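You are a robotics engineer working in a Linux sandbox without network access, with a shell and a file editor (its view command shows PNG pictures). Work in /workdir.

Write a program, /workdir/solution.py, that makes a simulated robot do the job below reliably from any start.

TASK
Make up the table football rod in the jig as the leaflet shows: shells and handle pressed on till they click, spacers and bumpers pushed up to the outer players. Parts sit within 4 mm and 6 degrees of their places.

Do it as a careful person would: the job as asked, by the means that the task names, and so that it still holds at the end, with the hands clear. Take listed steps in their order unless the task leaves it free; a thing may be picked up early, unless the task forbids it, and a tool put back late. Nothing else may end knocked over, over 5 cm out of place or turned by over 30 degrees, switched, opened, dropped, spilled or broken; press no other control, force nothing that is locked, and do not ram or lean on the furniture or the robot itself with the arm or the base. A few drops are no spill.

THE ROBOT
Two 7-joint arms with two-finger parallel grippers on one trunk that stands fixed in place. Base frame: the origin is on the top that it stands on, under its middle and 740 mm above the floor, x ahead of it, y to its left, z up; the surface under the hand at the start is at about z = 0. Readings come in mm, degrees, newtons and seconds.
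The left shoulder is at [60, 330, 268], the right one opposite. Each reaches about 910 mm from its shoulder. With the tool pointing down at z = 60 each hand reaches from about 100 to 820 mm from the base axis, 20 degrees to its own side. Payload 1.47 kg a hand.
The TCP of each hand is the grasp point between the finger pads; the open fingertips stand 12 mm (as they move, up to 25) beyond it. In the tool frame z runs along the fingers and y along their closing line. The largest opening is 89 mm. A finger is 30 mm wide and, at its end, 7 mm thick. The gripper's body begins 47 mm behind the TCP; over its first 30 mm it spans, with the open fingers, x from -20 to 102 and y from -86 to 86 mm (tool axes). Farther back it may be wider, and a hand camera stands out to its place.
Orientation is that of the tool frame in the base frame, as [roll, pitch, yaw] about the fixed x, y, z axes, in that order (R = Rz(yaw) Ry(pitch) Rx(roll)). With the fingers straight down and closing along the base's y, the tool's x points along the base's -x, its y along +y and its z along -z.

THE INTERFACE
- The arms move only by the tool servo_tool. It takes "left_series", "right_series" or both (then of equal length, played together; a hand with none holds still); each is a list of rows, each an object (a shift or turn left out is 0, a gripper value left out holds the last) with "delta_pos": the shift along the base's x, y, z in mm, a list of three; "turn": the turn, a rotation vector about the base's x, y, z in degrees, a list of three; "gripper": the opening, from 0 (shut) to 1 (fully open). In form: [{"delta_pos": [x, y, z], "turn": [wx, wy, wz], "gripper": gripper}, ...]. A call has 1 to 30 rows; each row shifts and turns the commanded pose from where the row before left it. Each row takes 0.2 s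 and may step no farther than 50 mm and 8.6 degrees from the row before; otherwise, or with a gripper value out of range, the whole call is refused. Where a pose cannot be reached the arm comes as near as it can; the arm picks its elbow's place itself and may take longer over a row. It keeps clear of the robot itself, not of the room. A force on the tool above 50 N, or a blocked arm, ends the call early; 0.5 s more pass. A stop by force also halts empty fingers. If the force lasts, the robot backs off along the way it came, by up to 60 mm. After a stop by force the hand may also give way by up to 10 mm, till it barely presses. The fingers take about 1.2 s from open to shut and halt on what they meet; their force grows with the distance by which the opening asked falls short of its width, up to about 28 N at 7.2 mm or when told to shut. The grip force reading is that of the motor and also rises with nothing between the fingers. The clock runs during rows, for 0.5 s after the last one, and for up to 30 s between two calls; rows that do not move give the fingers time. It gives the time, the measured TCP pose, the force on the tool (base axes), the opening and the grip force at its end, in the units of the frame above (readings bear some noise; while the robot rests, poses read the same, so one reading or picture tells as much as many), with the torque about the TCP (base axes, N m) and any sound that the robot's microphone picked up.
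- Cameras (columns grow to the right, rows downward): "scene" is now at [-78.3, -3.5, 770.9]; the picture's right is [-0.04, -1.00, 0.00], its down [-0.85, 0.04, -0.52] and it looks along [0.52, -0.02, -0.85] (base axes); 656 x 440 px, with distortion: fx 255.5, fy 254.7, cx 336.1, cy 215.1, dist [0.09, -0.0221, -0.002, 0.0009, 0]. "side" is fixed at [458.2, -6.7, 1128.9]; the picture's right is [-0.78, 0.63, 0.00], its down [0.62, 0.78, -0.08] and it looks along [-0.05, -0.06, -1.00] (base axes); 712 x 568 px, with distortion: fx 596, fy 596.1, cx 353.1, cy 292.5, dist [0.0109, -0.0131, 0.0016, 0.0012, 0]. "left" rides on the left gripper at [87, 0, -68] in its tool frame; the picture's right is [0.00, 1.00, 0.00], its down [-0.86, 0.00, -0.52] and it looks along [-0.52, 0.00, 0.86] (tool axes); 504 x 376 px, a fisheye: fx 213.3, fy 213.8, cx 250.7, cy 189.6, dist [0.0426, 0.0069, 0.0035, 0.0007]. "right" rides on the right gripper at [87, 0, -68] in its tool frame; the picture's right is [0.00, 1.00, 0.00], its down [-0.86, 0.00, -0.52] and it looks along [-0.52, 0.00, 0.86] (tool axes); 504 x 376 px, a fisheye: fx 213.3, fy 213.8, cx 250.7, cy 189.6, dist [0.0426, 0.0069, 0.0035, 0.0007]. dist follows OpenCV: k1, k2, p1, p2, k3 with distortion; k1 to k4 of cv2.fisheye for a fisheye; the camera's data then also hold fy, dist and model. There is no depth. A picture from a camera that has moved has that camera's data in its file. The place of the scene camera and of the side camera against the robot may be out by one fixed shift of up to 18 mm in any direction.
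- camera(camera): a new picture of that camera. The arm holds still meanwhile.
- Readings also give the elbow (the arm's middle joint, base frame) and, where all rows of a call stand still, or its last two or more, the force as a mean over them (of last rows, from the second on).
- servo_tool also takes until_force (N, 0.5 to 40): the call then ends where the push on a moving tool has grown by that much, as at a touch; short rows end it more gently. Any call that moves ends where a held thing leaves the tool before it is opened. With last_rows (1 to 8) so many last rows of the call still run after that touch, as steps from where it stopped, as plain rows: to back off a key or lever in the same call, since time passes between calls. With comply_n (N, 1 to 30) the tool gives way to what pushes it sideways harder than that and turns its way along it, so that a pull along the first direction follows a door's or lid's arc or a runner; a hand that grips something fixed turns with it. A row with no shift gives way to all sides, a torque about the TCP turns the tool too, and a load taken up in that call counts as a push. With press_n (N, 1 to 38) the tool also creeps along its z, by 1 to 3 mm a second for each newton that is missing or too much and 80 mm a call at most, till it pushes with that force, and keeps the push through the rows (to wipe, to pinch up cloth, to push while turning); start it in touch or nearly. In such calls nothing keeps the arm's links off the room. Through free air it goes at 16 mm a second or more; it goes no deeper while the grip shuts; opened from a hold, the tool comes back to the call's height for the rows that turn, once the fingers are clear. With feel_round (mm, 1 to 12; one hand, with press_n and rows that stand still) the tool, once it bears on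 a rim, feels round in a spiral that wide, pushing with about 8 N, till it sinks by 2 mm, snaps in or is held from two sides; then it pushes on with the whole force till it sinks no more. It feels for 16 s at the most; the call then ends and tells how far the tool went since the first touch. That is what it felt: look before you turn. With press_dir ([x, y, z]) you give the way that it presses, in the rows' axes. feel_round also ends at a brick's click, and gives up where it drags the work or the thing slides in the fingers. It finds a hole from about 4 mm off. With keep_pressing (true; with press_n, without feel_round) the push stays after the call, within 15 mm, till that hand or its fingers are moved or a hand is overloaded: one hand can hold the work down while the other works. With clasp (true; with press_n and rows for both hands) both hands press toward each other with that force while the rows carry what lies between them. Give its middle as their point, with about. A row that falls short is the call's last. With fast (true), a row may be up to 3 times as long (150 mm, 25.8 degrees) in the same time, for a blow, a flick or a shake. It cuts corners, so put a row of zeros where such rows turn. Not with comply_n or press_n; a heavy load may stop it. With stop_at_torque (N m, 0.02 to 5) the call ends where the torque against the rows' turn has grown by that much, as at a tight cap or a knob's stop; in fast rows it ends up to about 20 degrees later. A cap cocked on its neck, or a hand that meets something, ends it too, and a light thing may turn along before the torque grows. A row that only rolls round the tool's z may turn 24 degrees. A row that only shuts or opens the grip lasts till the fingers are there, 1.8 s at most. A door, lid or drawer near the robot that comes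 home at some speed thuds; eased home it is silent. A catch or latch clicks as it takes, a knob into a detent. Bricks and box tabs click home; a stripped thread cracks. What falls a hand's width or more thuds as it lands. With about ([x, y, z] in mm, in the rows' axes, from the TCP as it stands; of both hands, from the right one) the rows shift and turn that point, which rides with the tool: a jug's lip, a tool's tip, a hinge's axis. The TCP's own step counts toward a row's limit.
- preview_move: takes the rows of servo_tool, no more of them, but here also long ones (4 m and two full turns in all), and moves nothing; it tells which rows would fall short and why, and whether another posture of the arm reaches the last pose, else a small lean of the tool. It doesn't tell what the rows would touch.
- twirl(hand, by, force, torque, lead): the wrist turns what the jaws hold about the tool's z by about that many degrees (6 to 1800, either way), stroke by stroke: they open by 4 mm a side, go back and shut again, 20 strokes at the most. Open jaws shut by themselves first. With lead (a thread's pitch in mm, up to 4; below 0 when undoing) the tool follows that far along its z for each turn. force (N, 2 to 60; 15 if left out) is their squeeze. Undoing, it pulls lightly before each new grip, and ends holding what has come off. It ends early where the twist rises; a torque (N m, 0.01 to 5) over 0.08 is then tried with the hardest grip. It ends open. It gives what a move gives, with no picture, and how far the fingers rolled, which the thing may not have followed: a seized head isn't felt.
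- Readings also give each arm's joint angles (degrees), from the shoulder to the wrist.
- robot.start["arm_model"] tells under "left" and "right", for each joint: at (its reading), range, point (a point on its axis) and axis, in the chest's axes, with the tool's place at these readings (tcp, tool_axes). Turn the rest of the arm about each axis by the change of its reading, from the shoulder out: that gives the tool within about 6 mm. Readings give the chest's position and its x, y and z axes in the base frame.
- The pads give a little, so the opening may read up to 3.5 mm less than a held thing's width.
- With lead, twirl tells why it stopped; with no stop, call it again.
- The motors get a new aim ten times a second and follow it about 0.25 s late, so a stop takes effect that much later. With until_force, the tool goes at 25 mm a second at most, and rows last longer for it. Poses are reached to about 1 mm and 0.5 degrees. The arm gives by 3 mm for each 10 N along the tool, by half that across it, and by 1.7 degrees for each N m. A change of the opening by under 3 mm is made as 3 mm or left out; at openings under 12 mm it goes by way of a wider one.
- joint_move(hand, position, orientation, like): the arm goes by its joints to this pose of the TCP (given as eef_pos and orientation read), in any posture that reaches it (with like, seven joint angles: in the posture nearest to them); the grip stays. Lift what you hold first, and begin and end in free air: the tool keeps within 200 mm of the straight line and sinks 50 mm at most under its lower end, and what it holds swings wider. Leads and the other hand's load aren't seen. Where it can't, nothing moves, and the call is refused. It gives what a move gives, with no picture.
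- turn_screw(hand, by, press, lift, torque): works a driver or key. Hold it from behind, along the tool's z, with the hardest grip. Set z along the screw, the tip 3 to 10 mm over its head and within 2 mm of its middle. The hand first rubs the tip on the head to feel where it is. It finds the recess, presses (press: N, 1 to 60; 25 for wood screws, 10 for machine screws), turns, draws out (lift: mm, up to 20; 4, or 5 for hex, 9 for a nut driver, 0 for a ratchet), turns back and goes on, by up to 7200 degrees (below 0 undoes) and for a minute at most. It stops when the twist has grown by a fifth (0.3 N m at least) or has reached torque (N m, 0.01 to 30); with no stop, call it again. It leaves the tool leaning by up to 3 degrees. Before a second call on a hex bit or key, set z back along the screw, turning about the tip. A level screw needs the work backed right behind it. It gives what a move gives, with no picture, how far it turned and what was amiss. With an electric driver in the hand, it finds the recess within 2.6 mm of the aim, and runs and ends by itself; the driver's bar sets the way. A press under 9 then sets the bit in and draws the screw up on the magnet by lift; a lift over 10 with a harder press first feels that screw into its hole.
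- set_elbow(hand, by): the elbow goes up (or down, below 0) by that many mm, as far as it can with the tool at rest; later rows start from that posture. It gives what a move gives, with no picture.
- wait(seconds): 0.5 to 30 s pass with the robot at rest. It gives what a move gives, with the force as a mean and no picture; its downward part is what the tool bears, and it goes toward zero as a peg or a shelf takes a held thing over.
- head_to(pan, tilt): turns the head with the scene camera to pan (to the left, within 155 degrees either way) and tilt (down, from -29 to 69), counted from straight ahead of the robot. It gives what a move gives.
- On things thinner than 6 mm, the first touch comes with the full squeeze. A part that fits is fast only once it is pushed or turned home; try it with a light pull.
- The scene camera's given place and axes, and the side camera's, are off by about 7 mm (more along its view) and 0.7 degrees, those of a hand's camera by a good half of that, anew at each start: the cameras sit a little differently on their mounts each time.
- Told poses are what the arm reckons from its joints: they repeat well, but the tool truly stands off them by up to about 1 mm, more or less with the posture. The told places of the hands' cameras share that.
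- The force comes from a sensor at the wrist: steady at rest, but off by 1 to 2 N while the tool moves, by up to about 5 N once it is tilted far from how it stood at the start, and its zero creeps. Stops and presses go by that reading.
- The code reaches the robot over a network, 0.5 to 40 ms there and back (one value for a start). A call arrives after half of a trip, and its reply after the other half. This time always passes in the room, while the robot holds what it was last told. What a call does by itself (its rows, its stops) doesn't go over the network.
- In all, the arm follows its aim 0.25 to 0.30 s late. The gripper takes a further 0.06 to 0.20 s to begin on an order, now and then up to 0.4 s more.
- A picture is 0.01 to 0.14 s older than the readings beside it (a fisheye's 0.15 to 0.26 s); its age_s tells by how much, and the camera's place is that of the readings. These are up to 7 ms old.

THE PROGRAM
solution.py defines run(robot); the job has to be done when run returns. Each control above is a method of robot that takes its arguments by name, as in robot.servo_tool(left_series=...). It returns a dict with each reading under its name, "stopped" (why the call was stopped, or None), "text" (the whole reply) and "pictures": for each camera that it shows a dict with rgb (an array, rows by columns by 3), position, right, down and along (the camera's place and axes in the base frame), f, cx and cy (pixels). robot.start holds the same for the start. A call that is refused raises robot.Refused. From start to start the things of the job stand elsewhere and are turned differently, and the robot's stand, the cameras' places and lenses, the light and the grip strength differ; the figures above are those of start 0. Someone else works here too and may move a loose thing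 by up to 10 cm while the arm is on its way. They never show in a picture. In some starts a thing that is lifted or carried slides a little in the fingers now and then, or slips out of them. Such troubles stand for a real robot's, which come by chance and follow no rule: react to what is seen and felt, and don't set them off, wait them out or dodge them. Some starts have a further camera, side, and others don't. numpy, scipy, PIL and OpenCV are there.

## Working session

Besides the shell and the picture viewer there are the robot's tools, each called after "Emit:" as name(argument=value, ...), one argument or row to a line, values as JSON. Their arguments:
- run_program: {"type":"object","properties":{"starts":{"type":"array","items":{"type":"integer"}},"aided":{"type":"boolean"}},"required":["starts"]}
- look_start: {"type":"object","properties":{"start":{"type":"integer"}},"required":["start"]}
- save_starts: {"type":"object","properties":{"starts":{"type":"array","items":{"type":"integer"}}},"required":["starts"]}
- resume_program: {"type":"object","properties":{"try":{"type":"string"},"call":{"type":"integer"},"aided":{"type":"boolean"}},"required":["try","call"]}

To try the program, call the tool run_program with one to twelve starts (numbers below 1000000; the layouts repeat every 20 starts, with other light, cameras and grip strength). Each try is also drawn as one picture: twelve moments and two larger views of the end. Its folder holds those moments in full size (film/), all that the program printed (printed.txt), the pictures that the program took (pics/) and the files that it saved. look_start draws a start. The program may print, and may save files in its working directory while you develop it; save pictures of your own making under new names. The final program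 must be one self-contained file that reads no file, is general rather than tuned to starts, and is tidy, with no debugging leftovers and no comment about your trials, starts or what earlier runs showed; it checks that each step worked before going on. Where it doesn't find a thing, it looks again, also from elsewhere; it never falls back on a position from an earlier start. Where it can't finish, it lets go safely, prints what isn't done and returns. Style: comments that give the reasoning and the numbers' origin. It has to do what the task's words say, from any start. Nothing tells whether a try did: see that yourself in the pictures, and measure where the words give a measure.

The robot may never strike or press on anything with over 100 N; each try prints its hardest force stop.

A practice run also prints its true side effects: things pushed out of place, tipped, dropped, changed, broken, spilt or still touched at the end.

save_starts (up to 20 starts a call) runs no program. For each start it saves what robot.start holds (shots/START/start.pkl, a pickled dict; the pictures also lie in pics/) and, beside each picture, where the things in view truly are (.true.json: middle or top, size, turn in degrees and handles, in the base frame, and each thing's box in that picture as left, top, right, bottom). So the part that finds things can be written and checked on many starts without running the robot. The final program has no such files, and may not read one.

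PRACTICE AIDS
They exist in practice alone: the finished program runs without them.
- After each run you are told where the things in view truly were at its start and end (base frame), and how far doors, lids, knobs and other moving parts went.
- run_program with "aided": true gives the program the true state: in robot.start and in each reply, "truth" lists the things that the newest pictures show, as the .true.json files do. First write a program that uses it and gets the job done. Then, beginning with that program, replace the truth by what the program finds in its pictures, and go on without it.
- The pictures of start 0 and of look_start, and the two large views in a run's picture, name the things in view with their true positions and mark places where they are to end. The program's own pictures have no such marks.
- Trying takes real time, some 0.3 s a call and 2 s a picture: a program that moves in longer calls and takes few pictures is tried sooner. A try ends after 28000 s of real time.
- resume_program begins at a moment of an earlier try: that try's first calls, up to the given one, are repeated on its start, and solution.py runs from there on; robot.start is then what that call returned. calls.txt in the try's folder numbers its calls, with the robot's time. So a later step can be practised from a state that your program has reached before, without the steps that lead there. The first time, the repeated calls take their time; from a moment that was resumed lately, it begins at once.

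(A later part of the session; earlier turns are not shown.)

Emit:
run_program(
  starts=[1,2,3,5,9,10,11,12,14,15,16,17],
  aided=true,
)

```text
start 1: the program ran to its end; ended at 1067 s after 610 calls; force stops 1, the hardest at 54 N; side effects: none; picture: runs/014_start1/film.png
truly, at the start (base frame, mm): player back shell middle [492.0, 222.0, 10.0], turned -104.0 degrees; player back shell middle [415.0, 314.0, 10.0], turned 52.0 degrees; player back shell middle [132.0, 165.0, 10.0], turned -58.0 degrees; steel rod middle [319.0, -124.0, 30.0], turned -2.0 degrees; nylon spacer middle [422.0, 81.0, 22.0], turned 86.0 degrees; rubber bumper middle [418.0, 26.0, 25.0], turned 86.0 degrees; nylon spacer middle [401.0, -193.0, 22.0], turned 86.0 degrees; rubber bumper middle [397.0, -248.0, 25.0], turned 86.0 degrees; player front shell middle [292.0, -335.0, 7.0], turned 97.0 degrees; player front shell middle [479.0, -464.0, 7.0], turned 106.0 degrees; player front shell middle [237.0, -629.0, 7.0], turned 4.0 degrees; rod handle middle [409.0, -86.0, 27.0], turned -94.0 degrees; leaflet middle [587.0, -130.0, 133.0], turned -88.0 degrees; grooved batten middle [409.0, -84.0, 6.0], turned -94.0 degrees; rod rest middle [320.0, -121.0, 16.0], turned -92.0 degrees
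truly, at the end (base frame, mm): player back shell middle [190.0, -240.0, 34.0], turned -90.0 degrees; player back shell middle [190.0, 59.0, 34.0], turned -90.0 degrees; player back shell middle [190.0, -89.0, 34.0], turned -90.0 degrees; steel rod middle [205.0, -121.0, 38.0], turned 0.0 degrees; nylon spacer middle [205.0, 85.0, 37.0], turned 180.0 degrees; rubber bumper middle [205.0, 104.0, 37.0], turned 179.0 degrees; nylon spacer middle [204.0, -263.0, 37.0], turned 180.0 degrees; rubber bumper middle [204.0, -282.0, 37.0], turned 180.0 degrees; player front shell middle [190.0, 59.0, 45.0], turned -90.0 degrees; player front shell middle [190.0, -89.0, 45.0], turned -90.0 degrees; player front shell middle [190.0, -240.0, 45.0], turned -90.0 degrees; rod handle middle [204.0, -391.0, 38.0], turned 180.0 degrees
Looking again: stopped in row 5 (left hand): the held thing left the tool; the commanded p
Looking again: stopped in row 5 (left hand): the held thing left the tool; the commanded p
Looking again: stopped in row 9 (right hand): the force on the tool passed its limit at 54
Looking again: no hand can bring the handle to its place.
Looking again: no hand can bring the handle to its place.
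Looking again: no hand can bring the handle to its place.
Looking again: no hand can bring the handle to its place.
Looking again: no hand can bring the handle to its place.

start 2: the program ran to its end; ended at 1293 s after 743 calls; force stops 1, the hardest at 53 N; side effects: none; picture: runs/014_start2/film.png
truly, at the start (base frame, mm): player back shell middle [287.0, 316.0, 10.0], turned -79.0 degrees; player back shell middle [452.0, 284.0, 10.0], turned 36.0 degrees; player back shell middle [160.0, 237.0, 10.0], turned -100.0 degrees; steel rod middle [331.0, -19.0, 30.0], turned 1.0 degrees; nylon spacer middle [428.0, 123.0, 22.0], turned 90.0 degrees; rubber bumper middle [427.0, 68.0, 25.0], turned 90.0 degrees; nylon spacer middle [427.0, -152.0, 22.0], turned 90.0 degrees; rubber bumper middle [427.0, -207.0, 25.0], turned 90.0 degrees; player front shell middle [419.0, -409.0, 7.0], turned -38.0 degrees; player front shell middle [225.0, -324.0, 7.0], turned 157.0 degrees; player front shell middle [249.0, -593.0, 7.0], turned 84.0 degrees; rod handle middle [427.0, -44.0, 27.0], turned -90.0 degrees; leaflet middle [577.0, -30.0, 133.0], turned -94.0 degrees; grooved batten middle [427.0, -42.0, 6.0], turned -90.0 degrees; rod rest middle [331.0, -17.0, 16.0], turned -89.0 degrees
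truly, at the end (base frame, mm): player back shell middle [190.0, 109.0, 34.0], turned -90.0 degrees; player back shell middle [191.0, -190.0, 34.0], turned -90.0 degrees; player back shell middle [190.0, -40.0, 34.0], turned -90.0 degrees; steel rod middle [205.0, -71.0, 38.0], turned 0.0 degrees; nylon spacer middle [205.0, 132.0, 37.0], turned -180.0 degrees; rubber bumper middle [205.0, 153.0, 37.0], turned 175.0 degrees; nylon spacer middle [206.0, -213.0, 37.0], turned 179.0 degrees; rubber bumper middle [206.0, -232.0, 37.0], turned 0.0 degrees; player front shell middle [190.0, 109.0, 45.0], turned -90.0 degrees; player front shell middle [190.0, -190.0, 45.0], turned -90.0 degrees; player front shell middle [190.0, -40.0, 45.0], turned -89.0 degrees; rod handle middle [206.0, -341.0, 38.0], turned 180.0 degrees
Looking again: the back shell is not where it was.
Looking again: the bumper does not go over the rod's end.
Looking again: the bumper does not go over the rod's end.
Looking again: the bumper does not go over the rod's end.
Looking again: the bumper does not go over the rod's end.
Looking again: stopped in row 6 (right hand): the force on the tool passed its limit at 53
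Looking again: no hand can bring the handle to its place.
Looking again: no hand can bring the handle to its place.

start 3: the program ran to its end; ended at 949 s after 554 calls; force stops 1, the hardest at 53 N; side effects: none; picture: runs/014_start3/film.png
truly, at the start (base frame, mm): player back shell middle [495.0, 298.0, 10.0], turned -178.0 degrees; player back shell middle [346.0, 311.0, 10.0], turned 141.0 degrees; player back shell middle [219.0, 237.0, 10.0], turned 119.0 degrees; steel rod middle [385.0, -33.0, 30.0], turned -1.0 degrees; nylon spacer middle [507.0, 163.0, 22.0], turned 80.0 degrees; rubber bumper middle [498.0, 109.0, 25.0], turned 80.0 degrees; nylon spacer middle [461.0, -108.0, 22.0], turned 80.0 degrees; rubber bumper middle [452.0, -162.0, 25.0], turned 80.0 degrees; player front shell middle [337.0, -269.0, 7.0], turned 14.0 degrees; player front shell middle [221.0, -355.0, 7.0], turned 61.0 degrees; player front shell middle [528.0, -372.0, 7.0], turned -171.0 degrees; rod handle middle [479.0, -2.0, 27.0], turned -100.0 degrees; rod rest middle [385.0, -31.0, 16.0], turned -91.0 degrees; grooved batten middle [480.0, 0.0, 6.0], turned -100.0 degrees; leaflet middle [650.0, -1.0, 133.0], turned -89.0 degrees
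truly, at the end (base frame, mm): player back shell middle [538.0, -257.0, 59.0], turned -86.0 degrees; player back shell middle [505.0, -44.0, 102.0], turned -86.0 degrees; player back shell middle [535.0, -217.0, 64.0], turned -86.0 degrees; steel rod middle [533.0, -250.0, 74.0], turned 173.0 degrees; nylon spacer middle [535.0, -299.0, 67.0], turned 13.0 degrees; rubber bumper middle [253.0, 207.0, 15.0], turned -178.0 degrees; nylon spacer middle [262.0, 188.0, 24.0], turned -167.0 degrees; rubber bumper middle [539.0, -358.0, 58.0], turned 179.0 degrees; player front shell middle [526.0, -257.0, 58.0], turned -86.0 degrees; player front shell middle [523.0, -218.0, 64.0], turned -86.0 degrees; player front shell middle [507.0, -45.0, 113.0], turned -86.0 degrees; rod handle middle [549.0, -525.0, 33.0], turned -173.0 degrees
Looking again: stopped in row 13 (left hand): the held thing left the tool; the commanded 
Looking again: stopped in row 5 (left hand): the held thing left the tool; the commanded p
Looking again: stopped in row 6 (right hand): the force on the tool passed its limit at 53
Looking again: the handle is caught under the rod.
Looking again: the right hand fell short of its aim.
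Looking again: the right hand fell short of its aim.
Looking again: the jaws shut to 36.0 mm, not on the handle.
Looking again: the jaws shut to 36.0 mm, not on the handle.
CRASH stopped in row 14 (right hand): the held thing left the tool; the commanded pose is now th

start 5: the program ran to its end; ended at 1074 s after 678 calls; force stops 2, the hardest at 122 N; side effects: player front is still touched; picture: runs/014_start5/film.png
truly, at the start (base frame, mm): player back shell middle [161.0, 148.0, 10.0], turned -96.0 degrees; player back shell middle [251.0, 360.0, 10.0], turned 51.0 degrees; player back shell middle [290.0, 237.0, 10.0], turned -59.0 degrees; steel rod middle [327.0, -111.0, 30.0], turned 1.0 degrees; nylon spacer middle [391.0, 102.0, 22.0], turned 95.0 degrees; rubber bumper middle [396.0, 47.0, 25.0], turned 95.0 degrees; nylon spacer middle [415.0, -172.0, 22.0], turned 95.0 degrees; rubber bumper middle [420.0, -227.0, 25.0], turned 95.0 degrees; player front shell middle [311.0, -362.0, 7.0], turned -144.0 degrees; player front shell middle [446.0, -503.0, 7.0], turned 146.0 degrees; player front shell middle [223.0, -525.0, 7.0], turned 61.0 degrees; rod handle middle [406.0, -64.0, 27.0], turned -85.0 degrees; leaflet middle [558.0, -157.0, 133.0], turned -89.0 degrees; grooved batten middle [405.0, -62.0, 6.0], turned -85.0 degrees; rod rest middle [328.0, -109.0, 16.0], turned -89.0 degrees
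truly, at the end (base frame, mm): player back shell middle [191.0, -89.0, 34.0], turned -90.0 degrees; player back shell middle [191.0, 60.0, 34.0], turned -90.0 degrees; player back shell middle [190.0, -241.0, 34.0], turned -90.0 degrees; steel rod middle [205.0, -123.0, 38.0], turned 0.0 degrees; nylon spacer middle [391.0, 102.0, 22.0], turned 95.0 degrees; rubber bumper middle [396.0, 47.0, 25.0], turned 95.0 degrees; nylon spacer middle [415.0, -172.0, 22.0], turned 95.0 degrees; rubber bumper middle [420.0, -227.0, 25.0], turned 95.0 degrees; player front shell middle [455.0, -604.0, 308.0], turned -90.0 degrees; player front shell middle [191.0, 60.0, 45.0], turned -90.0 degrees; player front shell middle [191.0, -89.0, 45.0], turned -90.0 degrees; rod handle middle [406.0, -64.0, 27.0], turned -85.0 degrees
Looking again: the fingers met something on the way down to the back shell.
Looking again: stopped in row 22 (right hand): the force on the tool passed its limit at 1
Looking again: stopped in row 3 (right hand): the force on the tool passed its limit at 50
Looking again: the front shell does not drop into its seat.
Looking again: the front shell does not drop into its seat.
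Looking again: the front shell does not drop into its seat.
Looking again: the front shell does not drop into its seat.
Looking again: the front shell does not drop into its seat.

start 9: the program ran to its end; ended at 840 s after 482 calls; force stops 0; side effects: none; picture: runs/014_start9/film.png
truly, at the start (base frame, mm): player back shell middle [410.0, 282.0, 10.0], turned -102.0 degrees; player back shell middle [427.0, 176.0, 10.0], turned -80.0 degrees; player back shell middle [245.0, 143.0, 10.0], turned 136.0 degrees; steel rod middle [373.0, -172.0, 30.0], turned 0.0 degrees; nylon spacer middle [482.0, 27.0, 22.0], turned 88.0 degrees; rubber bumper middle [480.0, -28.0, 25.0], turned 88.0 degrees; nylon spacer middle [471.0, -248.0, 22.0], turned 88.0 degrees; rubber bumper middle [468.0, -303.0, 25.0], turned 88.0 degrees; player front shell middle [275.0, -535.0, 7.0], turned -117.0 degrees; player front shell middle [317.0, -394.0, 7.0], turned 111.0 degrees; player front shell middle [499.0, -636.0, 7.0], turned 60.0 degrees; rod handle middle [475.0, -140.0, 27.0], turned -92.0 degrees; grooved batten middle [475.0, -138.0, 6.0], turned -92.0 degrees; rod rest middle [373.0, -170.0, 16.0], turned -90.0 degrees; leaflet middle [639.0, -227.0, 133.0], turned -95.0 degrees
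truly, at the end (base frame, mm): player back shell middle [241.0, -139.0, 34.0], turned -90.0 degrees; player back shell middle [241.0, -289.0, 34.0], turned -90.0 degrees; player back shell middle [240.0, 9.0, 34.0], turned -90.0 degrees; steel rod middle [256.0, -173.0, 38.0], turned 0.0 degrees; nylon spacer middle [482.0, 27.0, 22.0], turned 88.0 degrees; rubber bumper middle [480.0, -28.0, 25.0], turned 88.0 degrees; nylon spacer middle [471.0, -248.0, 22.0], turned 88.0 degrees; rubber bumper middle [468.0, -303.0, 25.0], turned 88.0 degrees; player front shell middle [241.0, -289.0, 46.0], turned -91.0 degrees; player front shell middle [241.0, -139.0, 45.0], turned -90.0 degrees; player front shell middle [240.0, 9.0, 45.0], turned -90.0 degrees; rod handle middle [475.0, -140.0, 27.0], turned -92.0 degrees
Looking again: stopped in row 5 (left hand): the held thing left the tool; the commanded p
Looking again: stopped in row 5 (left hand): the held thing left the tool; the commanded p
Looking again: the front shell does not drop into its seat.
Looking again: the right front shell has not snapped home.
Looking again: no front shell is to be seen.
Looking again: no front shell is to be seen.
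Looking again: no front shell is to be seen.
Looking again: no front shell is to be seen.

start 10: the program ran to its end; ended at 1045 s after 589 calls; force stops 1, the hardest at 55 N; side effects: none; picture: runs/014_start10/film.png
truly, at the start (base frame, mm): player back shell middle [202.0, 264.0, 10.0], turned 174.0 degrees; player back shell middle [304.0, 252.0, 10.0], turned -147.0 degrees; player back shell middle [498.0, 135.0, 10.0], turned 75.0 degrees; steel rod middle [333.0, -160.0, 30.0], turned 1.0 degrees; nylon spacer middle [399.0, 18.0, 22.0], turned 92.0 degrees; rubber bumper middle [401.0, -37.0, 25.0], turned 92.0 degrees; nylon spacer middle [408.0, -257.0, 22.0], turned 92.0 degrees; rubber bumper middle [410.0, -312.0, 25.0], turned 92.0 degrees; player front shell middle [275.0, -378.0, 7.0], turned 121.0 degrees; player front shell middle [287.0, -508.0, 7.0], turned -83.0 degrees; player front shell middle [255.0, -653.0, 7.0], turned -121.0 degrees; rod handle middle [405.0, -149.0, 27.0], turned -88.0 degrees; leaflet middle [552.0, -156.0, 133.0], turned -92.0 degrees; grooved batten middle [405.0, -147.0, 6.0], turned -88.0 degrees; rod rest middle [334.0, -157.0, 16.0], turned -89.0 degrees
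truly, at the end (base frame, mm): player back shell middle [190.0, 59.0, 34.0], turned -90.0 degrees; player back shell middle [190.0, -90.0, 34.0], turned -90.0 degrees; player back shell middle [190.0, -240.0, 34.0], turned -90.0 degrees; steel rod middle [205.0, -121.0, 38.0], turned 0.0 degrees; nylon spacer middle [205.0, 84.0, 37.0], turned 2.0 degrees; rubber bumper middle [206.0, 104.0, 37.0], turned 180.0 degrees; nylon spacer middle [204.0, -263.0, 37.0], turned 179.0 degrees; rubber bumper middle [204.0, -282.0, 37.0], turned 178.0 degrees; player front shell middle [190.0, 59.0, 45.0], turned -90.0 degrees; player front shell middle [189.0, -240.0, 45.0], turned -90.0 degrees; player front shell middle [190.0, -90.0, 45.0], turned -90.0 degrees; rod handle middle [204.0, -391.0, 38.0], turned 179.0 degrees
Looking again: the left hand fell short of its aim.
Looking again: stopped in row 6 (left hand): the held thing left the tool; the commanded p
Looking again: the bumper does not go over the rod's end.
Looking again: stopped in row 9 (right hand): the force on the tool passed its limit at 55
Looking again: no hand can bring the handle to its place.
Looking again: no hand can bring the handle to its place.
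Looking again: no hand can bring the handle to its place.
Looking again: no hand can bring the handle to its place.

start 11: the program ran to its end; ended at 458 s after 271 calls; force stops 0; side effects: player front is still touched; picture: runs/014_start11/film.png
truly, at the start (base frame, mm): player back shell middle [403.0, 352.0, 10.0], turned 0.0 degrees; player back shell middle [219.0, 186.0, 10.0], turned -36.0 degrees; player back shell middle [477.0, 184.0, 10.0], turned -97.0 degrees; steel rod middle [352.0, -82.0, 30.0], turned -1.0 degrees; nylon spacer middle [448.0, 52.0, 22.0], turned 86.0 degrees; rubber bumper middle [444.0, -3.0, 25.0], turned 86.0 degrees; nylon spacer middle [429.0, -222.0, 22.0], turned 86.0 degrees; rubber bumper middle [425.0, -277.0, 25.0], turned 86.0 degrees; player front shell middle [181.0, -397.0, 7.0], turned 133.0 degrees; player front shell middle [454.0, -506.0, 7.0], turned -89.0 degrees; player front shell middle [437.0, -591.0, 7.0], turned -88.0 degrees; rod handle middle [437.0, -114.0, 27.0], turned -94.0 degrees; rod rest middle [353.0, -79.0, 16.0], turned -91.0 degrees; leaflet middle [634.0, -234.0, 133.0], turned -96.0 degrees; grooved batten middle [437.0, -112.0, 6.0], turned -94.0 degrees
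truly, at the end (base frame, mm): player back shell middle [241.0, 61.0, 34.0], turned -90.0 degrees; player back shell middle [241.0, -89.0, 34.0], turned -90.0 degrees; player back shell middle [241.0, -240.0, 34.0], turned -90.0 degrees; steel rod middle [256.0, -123.0, 38.0], turned 0.0 degrees; nylon spacer middle [448.0, 52.0, 22.0], turned 86.0 degrees; rubber bumper middle [444.0, -3.0, 25.0], turned 86.0 degrees; nylon spacer middle [429.0, -222.0, 22.0], turned 86.0 degrees; rubber bumper middle [425.0, -277.0, 25.0], turned 86.0 degrees; player front shell middle [240.0, -240.0, 64.0], turned -90.0 degrees; player front shell middle [241.0, 61.0, 45.0], turned -90.0 degrees; player front shell middle [241.0, -89.0, 45.0], turned -90.0 degrees; rod handle middle [437.0, -114.0, 27.0], turned -94.0 degrees; rod rest middle [352.0, -79.0, 16.0], turned -91.0 degrees; grooved batten middle [437.0, -112.0, 6.0], turned -94.0 degrees; leaflet middle [634.0, -234.0, 133.0], turned -96.0 degrees
Looking again: the front shell is not where it was.
Looking again: the left hand fell short of its aim.
Looking again: the left hand fell short of its aim.
Looking again: the left hand fell short of its aim.
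Looking again: the left hand fell short of its aim.
Looking again: the left hand fell short of its aim.
Looking again: the left hand fell short of its aim.
Looking again: the left hand fell short of its aim.
CRASH the left hand fell short of its aim

start 12: the program ran to its end; ended at 1112 s after 687 calls; force stops 0; side effects: player front is still touched; picture: runs/014_start12/film.png
truly, at the start (base frame, mm): player back shell middle [462.0, 406.0, 10.0], turned 145.0 degrees; player back shell middle [185.0, 361.0, 10.0], turned -129.0 degrees; player back shell middle [461.0, 258.0, 10.0], turned 62.0 degrees; steel rod middle [363.0, -15.0, 30.0], turned 2.0 degrees; nylon spacer middle [466.0, 160.0, 22.0], turned 89.0 degrees; rubber bumper middle [465.0, 105.0, 25.0], turned 89.0 degrees; nylon spacer middle [459.0, -115.0, 22.0], turned 89.0 degrees; rubber bumper middle [458.0, -170.0, 25.0], turned 89.0 degrees; player front shell middle [445.0, -309.0, 7.0], turned 79.0 degrees; player front shell middle [249.0, -426.0, 7.0], turned 100.0 degrees; player front shell middle [310.0, -285.0, 7.0], turned -60.0 degrees; rod handle middle [462.0, -7.0, 27.0], turned -91.0 degrees; grooved batten middle [462.0, -5.0, 6.0], turned -91.0 degrees; leaflet middle [611.0, -29.0, 133.0], turned -93.0 degrees; rod rest middle [364.0, -12.0, 16.0], turned -88.0 degrees
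truly, at the end (base frame, mm): player back shell middle [241.0, 160.0, 34.0], turned -89.0 degrees; player back shell middle [240.0, 9.0, 34.0], turned -90.0 degrees; player back shell middle [221.0, -155.0, 40.0], turned -97.0 degrees; steel rod middle [257.0, -24.0, 43.0], turned -179.0 degrees; nylon spacer middle [466.0, 160.0, 22.0], turned 89.0 degrees; rubber bumper middle [465.0, 105.0, 25.0], turned 89.0 degrees; nylon spacer middle [459.0, -115.0, 22.0], turned 89.0 degrees; rubber bumper middle [458.0, -170.0, 25.0], turned 89.0 degrees; player front shell middle [241.0, 160.0, 46.0], turned -90.0 degrees; player front shell middle [513.0, -499.0, 308.0], turned -90.0 degrees; player front shell middle [338.0, -81.0, 16.0], turned 48.0 degrees; rod handle middle [462.0, -7.0, 27.0], turned -91.0 degrees
Looking again: the left front shell has not snapped home.
Looking again: the front shell does not drop into its seat.
Looking again: the front shell does not drop into its seat.
Looking again: the front shell does not drop into its seat.
Looking again: the front shell does not drop into its seat.
Looking again: stopped in row 11 (right hand): the held thing left the tool; the commanded
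Looking again: the front shell does not drop into its seat.
Looking again: the front shell does not drop into its seat.

start 14: the program ran to its end; ended at 371 s after 294 calls; force stops 0; side effects: player back is still touched; picture: runs/014_start14/film.png
truly, at the start (base frame, mm): player back shell middle [183.0, 418.0, 10.0], turned 67.0 degrees; player back shell middle [443.0, 444.0, 10.0], turned 79.0 degrees; player back shell middle [515.0, 296.0, 10.0], turned -86.0 degrees; steel rod middle [371.0, -13.0, 30.0], turned 5.0 degrees; nylon spacer middle [460.0, 122.0, 22.0], turned 90.0 degrees; rubber bumper middle [460.0, 67.0, 25.0], turned 90.0 degrees; nylon spacer middle [462.0, -153.0, 22.0], turned 90.0 degrees; rubber bumper middle [462.0, -208.0, 25.0], turned 90.0 degrees; player front shell middle [330.0, -345.0, 7.0], turned 97.0 degrees; player front shell middle [383.0, -418.0, 7.0], turned -92.0 degrees; player front shell middle [502.0, -454.0, 7.0], turned -2.0 degrees; rod handle middle [461.0, -45.0, 27.0], turned -90.0 degrees; rod rest middle [372.0, -11.0, 16.0], turned -85.0 degrees; grooved batten middle [461.0, -43.0, 6.0], turned -90.0 degrees; leaflet middle [618.0, -29.0, 133.0], turned -94.0 degrees
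truly, at the end (base frame, mm): player back shell middle [190.0, 273.0, 53.0], turned -1.0 degrees; player back shell middle [443.0, 444.0, 10.0], turned 79.0 degrees; player back shell middle [240.0, -140.0, 34.0], turned -90.0 degrees; steel rod middle [371.0, -13.0, 30.0], turned 5.0 degrees; nylon spacer middle [460.0, 122.0, 22.0], turned 90.0 degrees; rubber bumper middle [460.0, 67.0, 25.0], turned 90.0 degrees; nylon spacer middle [462.0, -153.0, 22.0], turned 90.0 degrees; rubber bumper middle [462.0, -208.0, 25.0], turned 90.0 degrees; player front shell middle [330.0, -345.0, 7.0], turned 97.0 degrees; player front shell middle [383.0, -418.0, 7.0], turned -92.0 degrees; player front shell middle [502.0, -454.0, 7.0], turned -2.0 degrees; rod handle middle [461.0, -45.0, 27.0], turned -90.0 degrees; rod rest middle [372.0, -11.0, 16.0], turned -85.0 degrees; grooved batten middle [461.0, -43.0, 6.0], turned -90.0 degrees
Looking again: the jaws shut to 0.0 mm, not on the back shell.
Looking again: the right hand fell short of its aim.
Looking again: the right hand fell short of its aim.
Looking again: the right hand fell short of its aim.
Looking again: the right hand fell short of its aim.
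Looking again: the right hand fell short of its aim.
Looking again: the right hand fell short of its aim.
Looking again: the right hand fell short of its aim.
CRASH the right hand fell short of its aim

start 15: the program ran to its end; ended at 963 s after 816 calls; force stops 0; side effects: none; picture: runs/014_start15/film.png
truly, at the start (base frame, mm): player back shell middle [361.0, 347.0, 10.0], turned 42.0 degrees; player back shell middle [351.0, 143.0, 10.0], turned 55.0 degrees; player back shell middle [259.0, 414.0, 10.0], turned 15.0 degrees; steel rod middle [245.0, -68.0, 30.0], turned 0.0 degrees; nylon spacer middle [324.0, -9.0, 22.0], turned 90.0 degrees; rubber bumper middle [323.0, -64.0, 25.0], turned 90.0 degrees; nylon spacer middle [321.0, -284.0, 22.0], turned 90.0 degrees; rubber bumper middle [321.0, -339.0, 25.0], turned 90.0 degrees; player front shell middle [196.0, -340.0, 7.0], turned -31.0 degrees; player front shell middle [476.0, -490.0, 7.0], turned 28.0 degrees; player front shell middle [152.0, -479.0, 7.0], turned 35.0 degrees; rod handle middle [322.0, -176.0, 27.0], turned -90.0 degrees; leaflet middle [535.0, -97.0, 133.0], turned -88.0 degrees; grooved batten middle [322.0, -174.0, 6.0], turned -90.0 degrees; rod rest middle [246.0, -65.0, 16.0], turned -90.0 degrees
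truly, at the end (base frame, mm): player back shell middle [141.0, -39.0, 34.0], turned -90.0 degrees; player back shell middle [141.0, -189.0, 34.0], turned -90.0 degrees; player back shell middle [141.0, 110.0, 34.0], turned -90.0 degrees; steel rod middle [156.0, -73.0, 38.0], turned 0.0 degrees; nylon spacer middle [156.0, 134.0, 37.0], turned 180.0 degrees; rubber bumper middle [323.0, -64.0, 25.0], turned 1.0 degrees; nylon spacer middle [321.0, -284.0, 22.0], turned 179.0 degrees; rubber bumper middle [321.0, -339.0, 25.0], turned 0.0 degrees; player front shell middle [141.0, -189.0, 45.0], turned -90.0 degrees; player front shell middle [140.0, -39.0, 45.0], turned -90.0 degrees; player front shell middle [141.0, 110.0, 45.0], turned -90.0 degrees; rod handle middle [322.0, -176.0, 27.0], turned -90.0 degrees
Looking again: stopped in row 10 (left hand): the held thing left the tool; the commanded 
Looking again: stopped in row 5 (left hand): the held thing left the tool; the commanded p
Looking again: stopped in row 5 (right hand): the held thing left the tool; the commanded 
Looking again: no hand can bring the spacer to its place.
Looking again: no hand can bring the spacer to its place.
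Looking again: no hand can bring the spacer to its place.
Looking again: no hand can bring the spacer to its place.
Looking again: no hand can bring the spacer to its place.

start 16: the program ran to its end; ended at 254 s after 154 calls; force stops 0; side effects: none; picture: runs/014_start16/film.png
truly, at the start (base frame, mm): player back shell middle [394.0, 198.0, 10.0], turned 26.0 degrees; player back shell middle [208.0, 387.0, 10.0], turned 157.0 degrees; player back shell middle [235.0, 242.0, 10.0], turned -96.0 degrees; steel rod middle [273.0, -109.0, 30.0], turned 3.0 degrees; nylon spacer middle [342.0, 42.0, 22.0], turned 94.0 degrees; rubber bumper middle [346.0, -13.0, 25.0], turned 94.0 degrees; nylon spacer middle [361.0, -233.0, 22.0], turned 94.0 degrees; rubber bumper middle [364.0, -288.0, 25.0], turned 94.0 degrees; player front shell middle [274.0, -396.0, 7.0], turned 55.0 degrees; player front shell middle [435.0, -424.0, 7.0], turned 55.0 degrees; player front shell middle [390.0, -592.0, 7.0], turned -151.0 degrees; rod handle middle [353.0, -125.0, 27.0], turned -86.0 degrees; leaflet middle [529.0, -124.0, 133.0], turned -92.0 degrees; grooved batten middle [353.0, -123.0, 6.0], turned -86.0 degrees; rod rest middle [273.0, -107.0, 16.0], turned -87.0 degrees
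truly, at the end (base frame, mm): player back shell middle [140.0, -190.0, 34.0], turned -90.0 degrees; player back shell middle [204.0, 296.0, 10.0], turned 154.0 degrees; player back shell middle [140.0, -40.0, 34.0], turned -91.0 degrees; steel rod middle [273.0, -109.0, 30.0], turned 3.0 degrees; nylon spacer middle [342.0, 42.0, 22.0], turned 94.0 degrees; rubber bumper middle [346.0, -13.0, 25.0], turned 94.0 degrees; nylon spacer middle [361.0, -233.0, 22.0], turned 94.0 degrees; rubber bumper middle [364.0, -288.0, 25.0], turned 94.0 degrees; player front shell middle [274.0, -396.0, 7.0], turned 55.0 degrees; player front shell middle [435.0, -424.0, 7.0], turned 55.0 degrees; player front shell middle [390.0, -592.0, 7.0], turned -151.0 degrees; rod handle middle [353.0, -125.0, 27.0], turned -86.0 degrees
Looking again: the jaws shut to 0.0 mm, not on the back shell.
Looking again: stopped in row 2 (left hand): the arm was blocked (arm near the other arm);
CRASH 1.153932584269663 is not a number from 0 to 1

start 17: the program ran to its end; ended at 567 s after 330 calls; force stops 0; side effects: none; picture: runs/014_start17/film.png
truly, at the start (base frame, mm): player back shell middle [152.0, 583.0, 10.0], turned 112.0 degrees; player back shell middle [263.0, 477.0, 10.0], turned -164.0 degrees; player back shell middle [407.0, 533.0, 10.0], turned 84.0 degrees; steel rod middle [374.0, 133.0, 30.0], turned -2.0 degrees; nylon spacer middle [456.0, 349.0, 22.0], turned 90.0 degrees; rubber bumper middle [457.0, 294.0, 25.0], turned 90.0 degrees; nylon spacer middle [458.0, 74.0, 22.0], turned 90.0 degrees; rubber bumper middle [458.0, 19.0, 25.0], turned 90.0 degrees; player front shell middle [344.0, -393.0, 7.0], turned 65.0 degrees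; player front shell middle [397.0, -185.0, 7.0], turned 12.0 degrees; player front shell middle [224.0, -236.0, 7.0], turned -140.0 degrees; rod handle middle [457.0, 182.0, 27.0], turned -90.0 degrees; leaflet middle [630.0, 161.0, 133.0], turned -84.0 degrees; rod rest middle [374.0, 136.0, 16.0], turned -92.0 degrees; grooved batten middle [457.0, 184.0, 6.0], turned -90.0 degrees
truly, at the end (base frame, mm): player back shell middle [241.0, 211.0, 34.0], turned -90.0 degrees; player back shell middle [241.0, 360.0, 34.0], turned -90.0 degrees; player back shell middle [240.0, 60.0, 34.0], turned -90.0 degrees; steel rod middle [255.0, 177.0, 38.0], turned 0.0 degrees; nylon spacer middle [456.0, 349.0, 22.0], turned 90.0 degrees; rubber bumper middle [457.0, 294.0, 25.0], turned 90.0 degrees; nylon spacer middle [458.0, 74.0, 22.0], turned 90.0 degrees; rubber bumper middle [458.0, 19.0, 25.0], turned 90.0 degrees; player front shell middle [358.0, -344.0, 7.0], turned 0.0 degrees; player front shell middle [241.0, 210.0, 46.0], turned -90.0 degrees; player front shell middle [241.0, 360.0, 45.0], turned -90.0 degrees; rod handle middle [457.0, 182.0, 27.0], turned -90.0 degrees
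Looking again: stopped in row 4 (right hand): the arm was blocked (forearm on something ou
Looking again: stopped in row 7 (right hand): the arm was blocked; the commanded pose is n
Looking again: stopped in row 8 (right hand): the arm was blocked (forearm on something ou
Looking again: stopped in row 10 (right hand): the arm was blocked; the commanded pose is 
Looking again: the back shell is not where it was.
Looking again: stopped in row 8 (right hand): the arm was blocked; the commanded pose is n
Looking again: stopped in row 10 (right hand): the arm was blocked (forearm on something o
Looking again: the middle front shell has not snapped home.
```

```bash
cd /workdir; ls; cat mk.sh; wc -l src/*.py dev/*.py
```

```text
dev
lst.py
mk.sh
pics
runs
shots
solution.py
src
start0
tmp
#!/bin/bash
cd /workdir; if [ "$1" = final ]; then cat src/*.py > solution.py; else cat src/*.py dev/dbg.py $1 > solution.py; fi; (cd tmp; python3 -c "exec(open('../solution.py').read())")
    87 src/a_head.py
   222 src/b_shapes.py
   311 src/c_vision.py
   161 src/d_arm.py
   219 src/e_plan.py
   336 src/f_job.py
    51 dev/base.py
    56 dev/base2.py
    38 dev/c1.py
     8 dev/c2.py
    22 dev/c3.py
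     6 dev/c4.py
    30 dev/c5.py
    42 dev/cam.py
    66 dev/dbg.py
    17 dev/e1.py
    51 dev/e2.py
    25 dev/e3.py
    48 dev/e4.py
    13 dev/e5.py
    24 dev/e6.py
    14 dev/e7.py
    27 dev/e8.py
    15 dev/e9.py
    24 dev/lib.py
     6 dev/mont.py
     7 dev/t1.py
    16 dev/t2.py
    22 dev/t3.py
    15 dev/t4.py
    21 dev/t5.py
    21 dev/t6.py
    24 dev/t7.py
     8 dev/t8.py
    46 dev/t9.py
  2099 total
```

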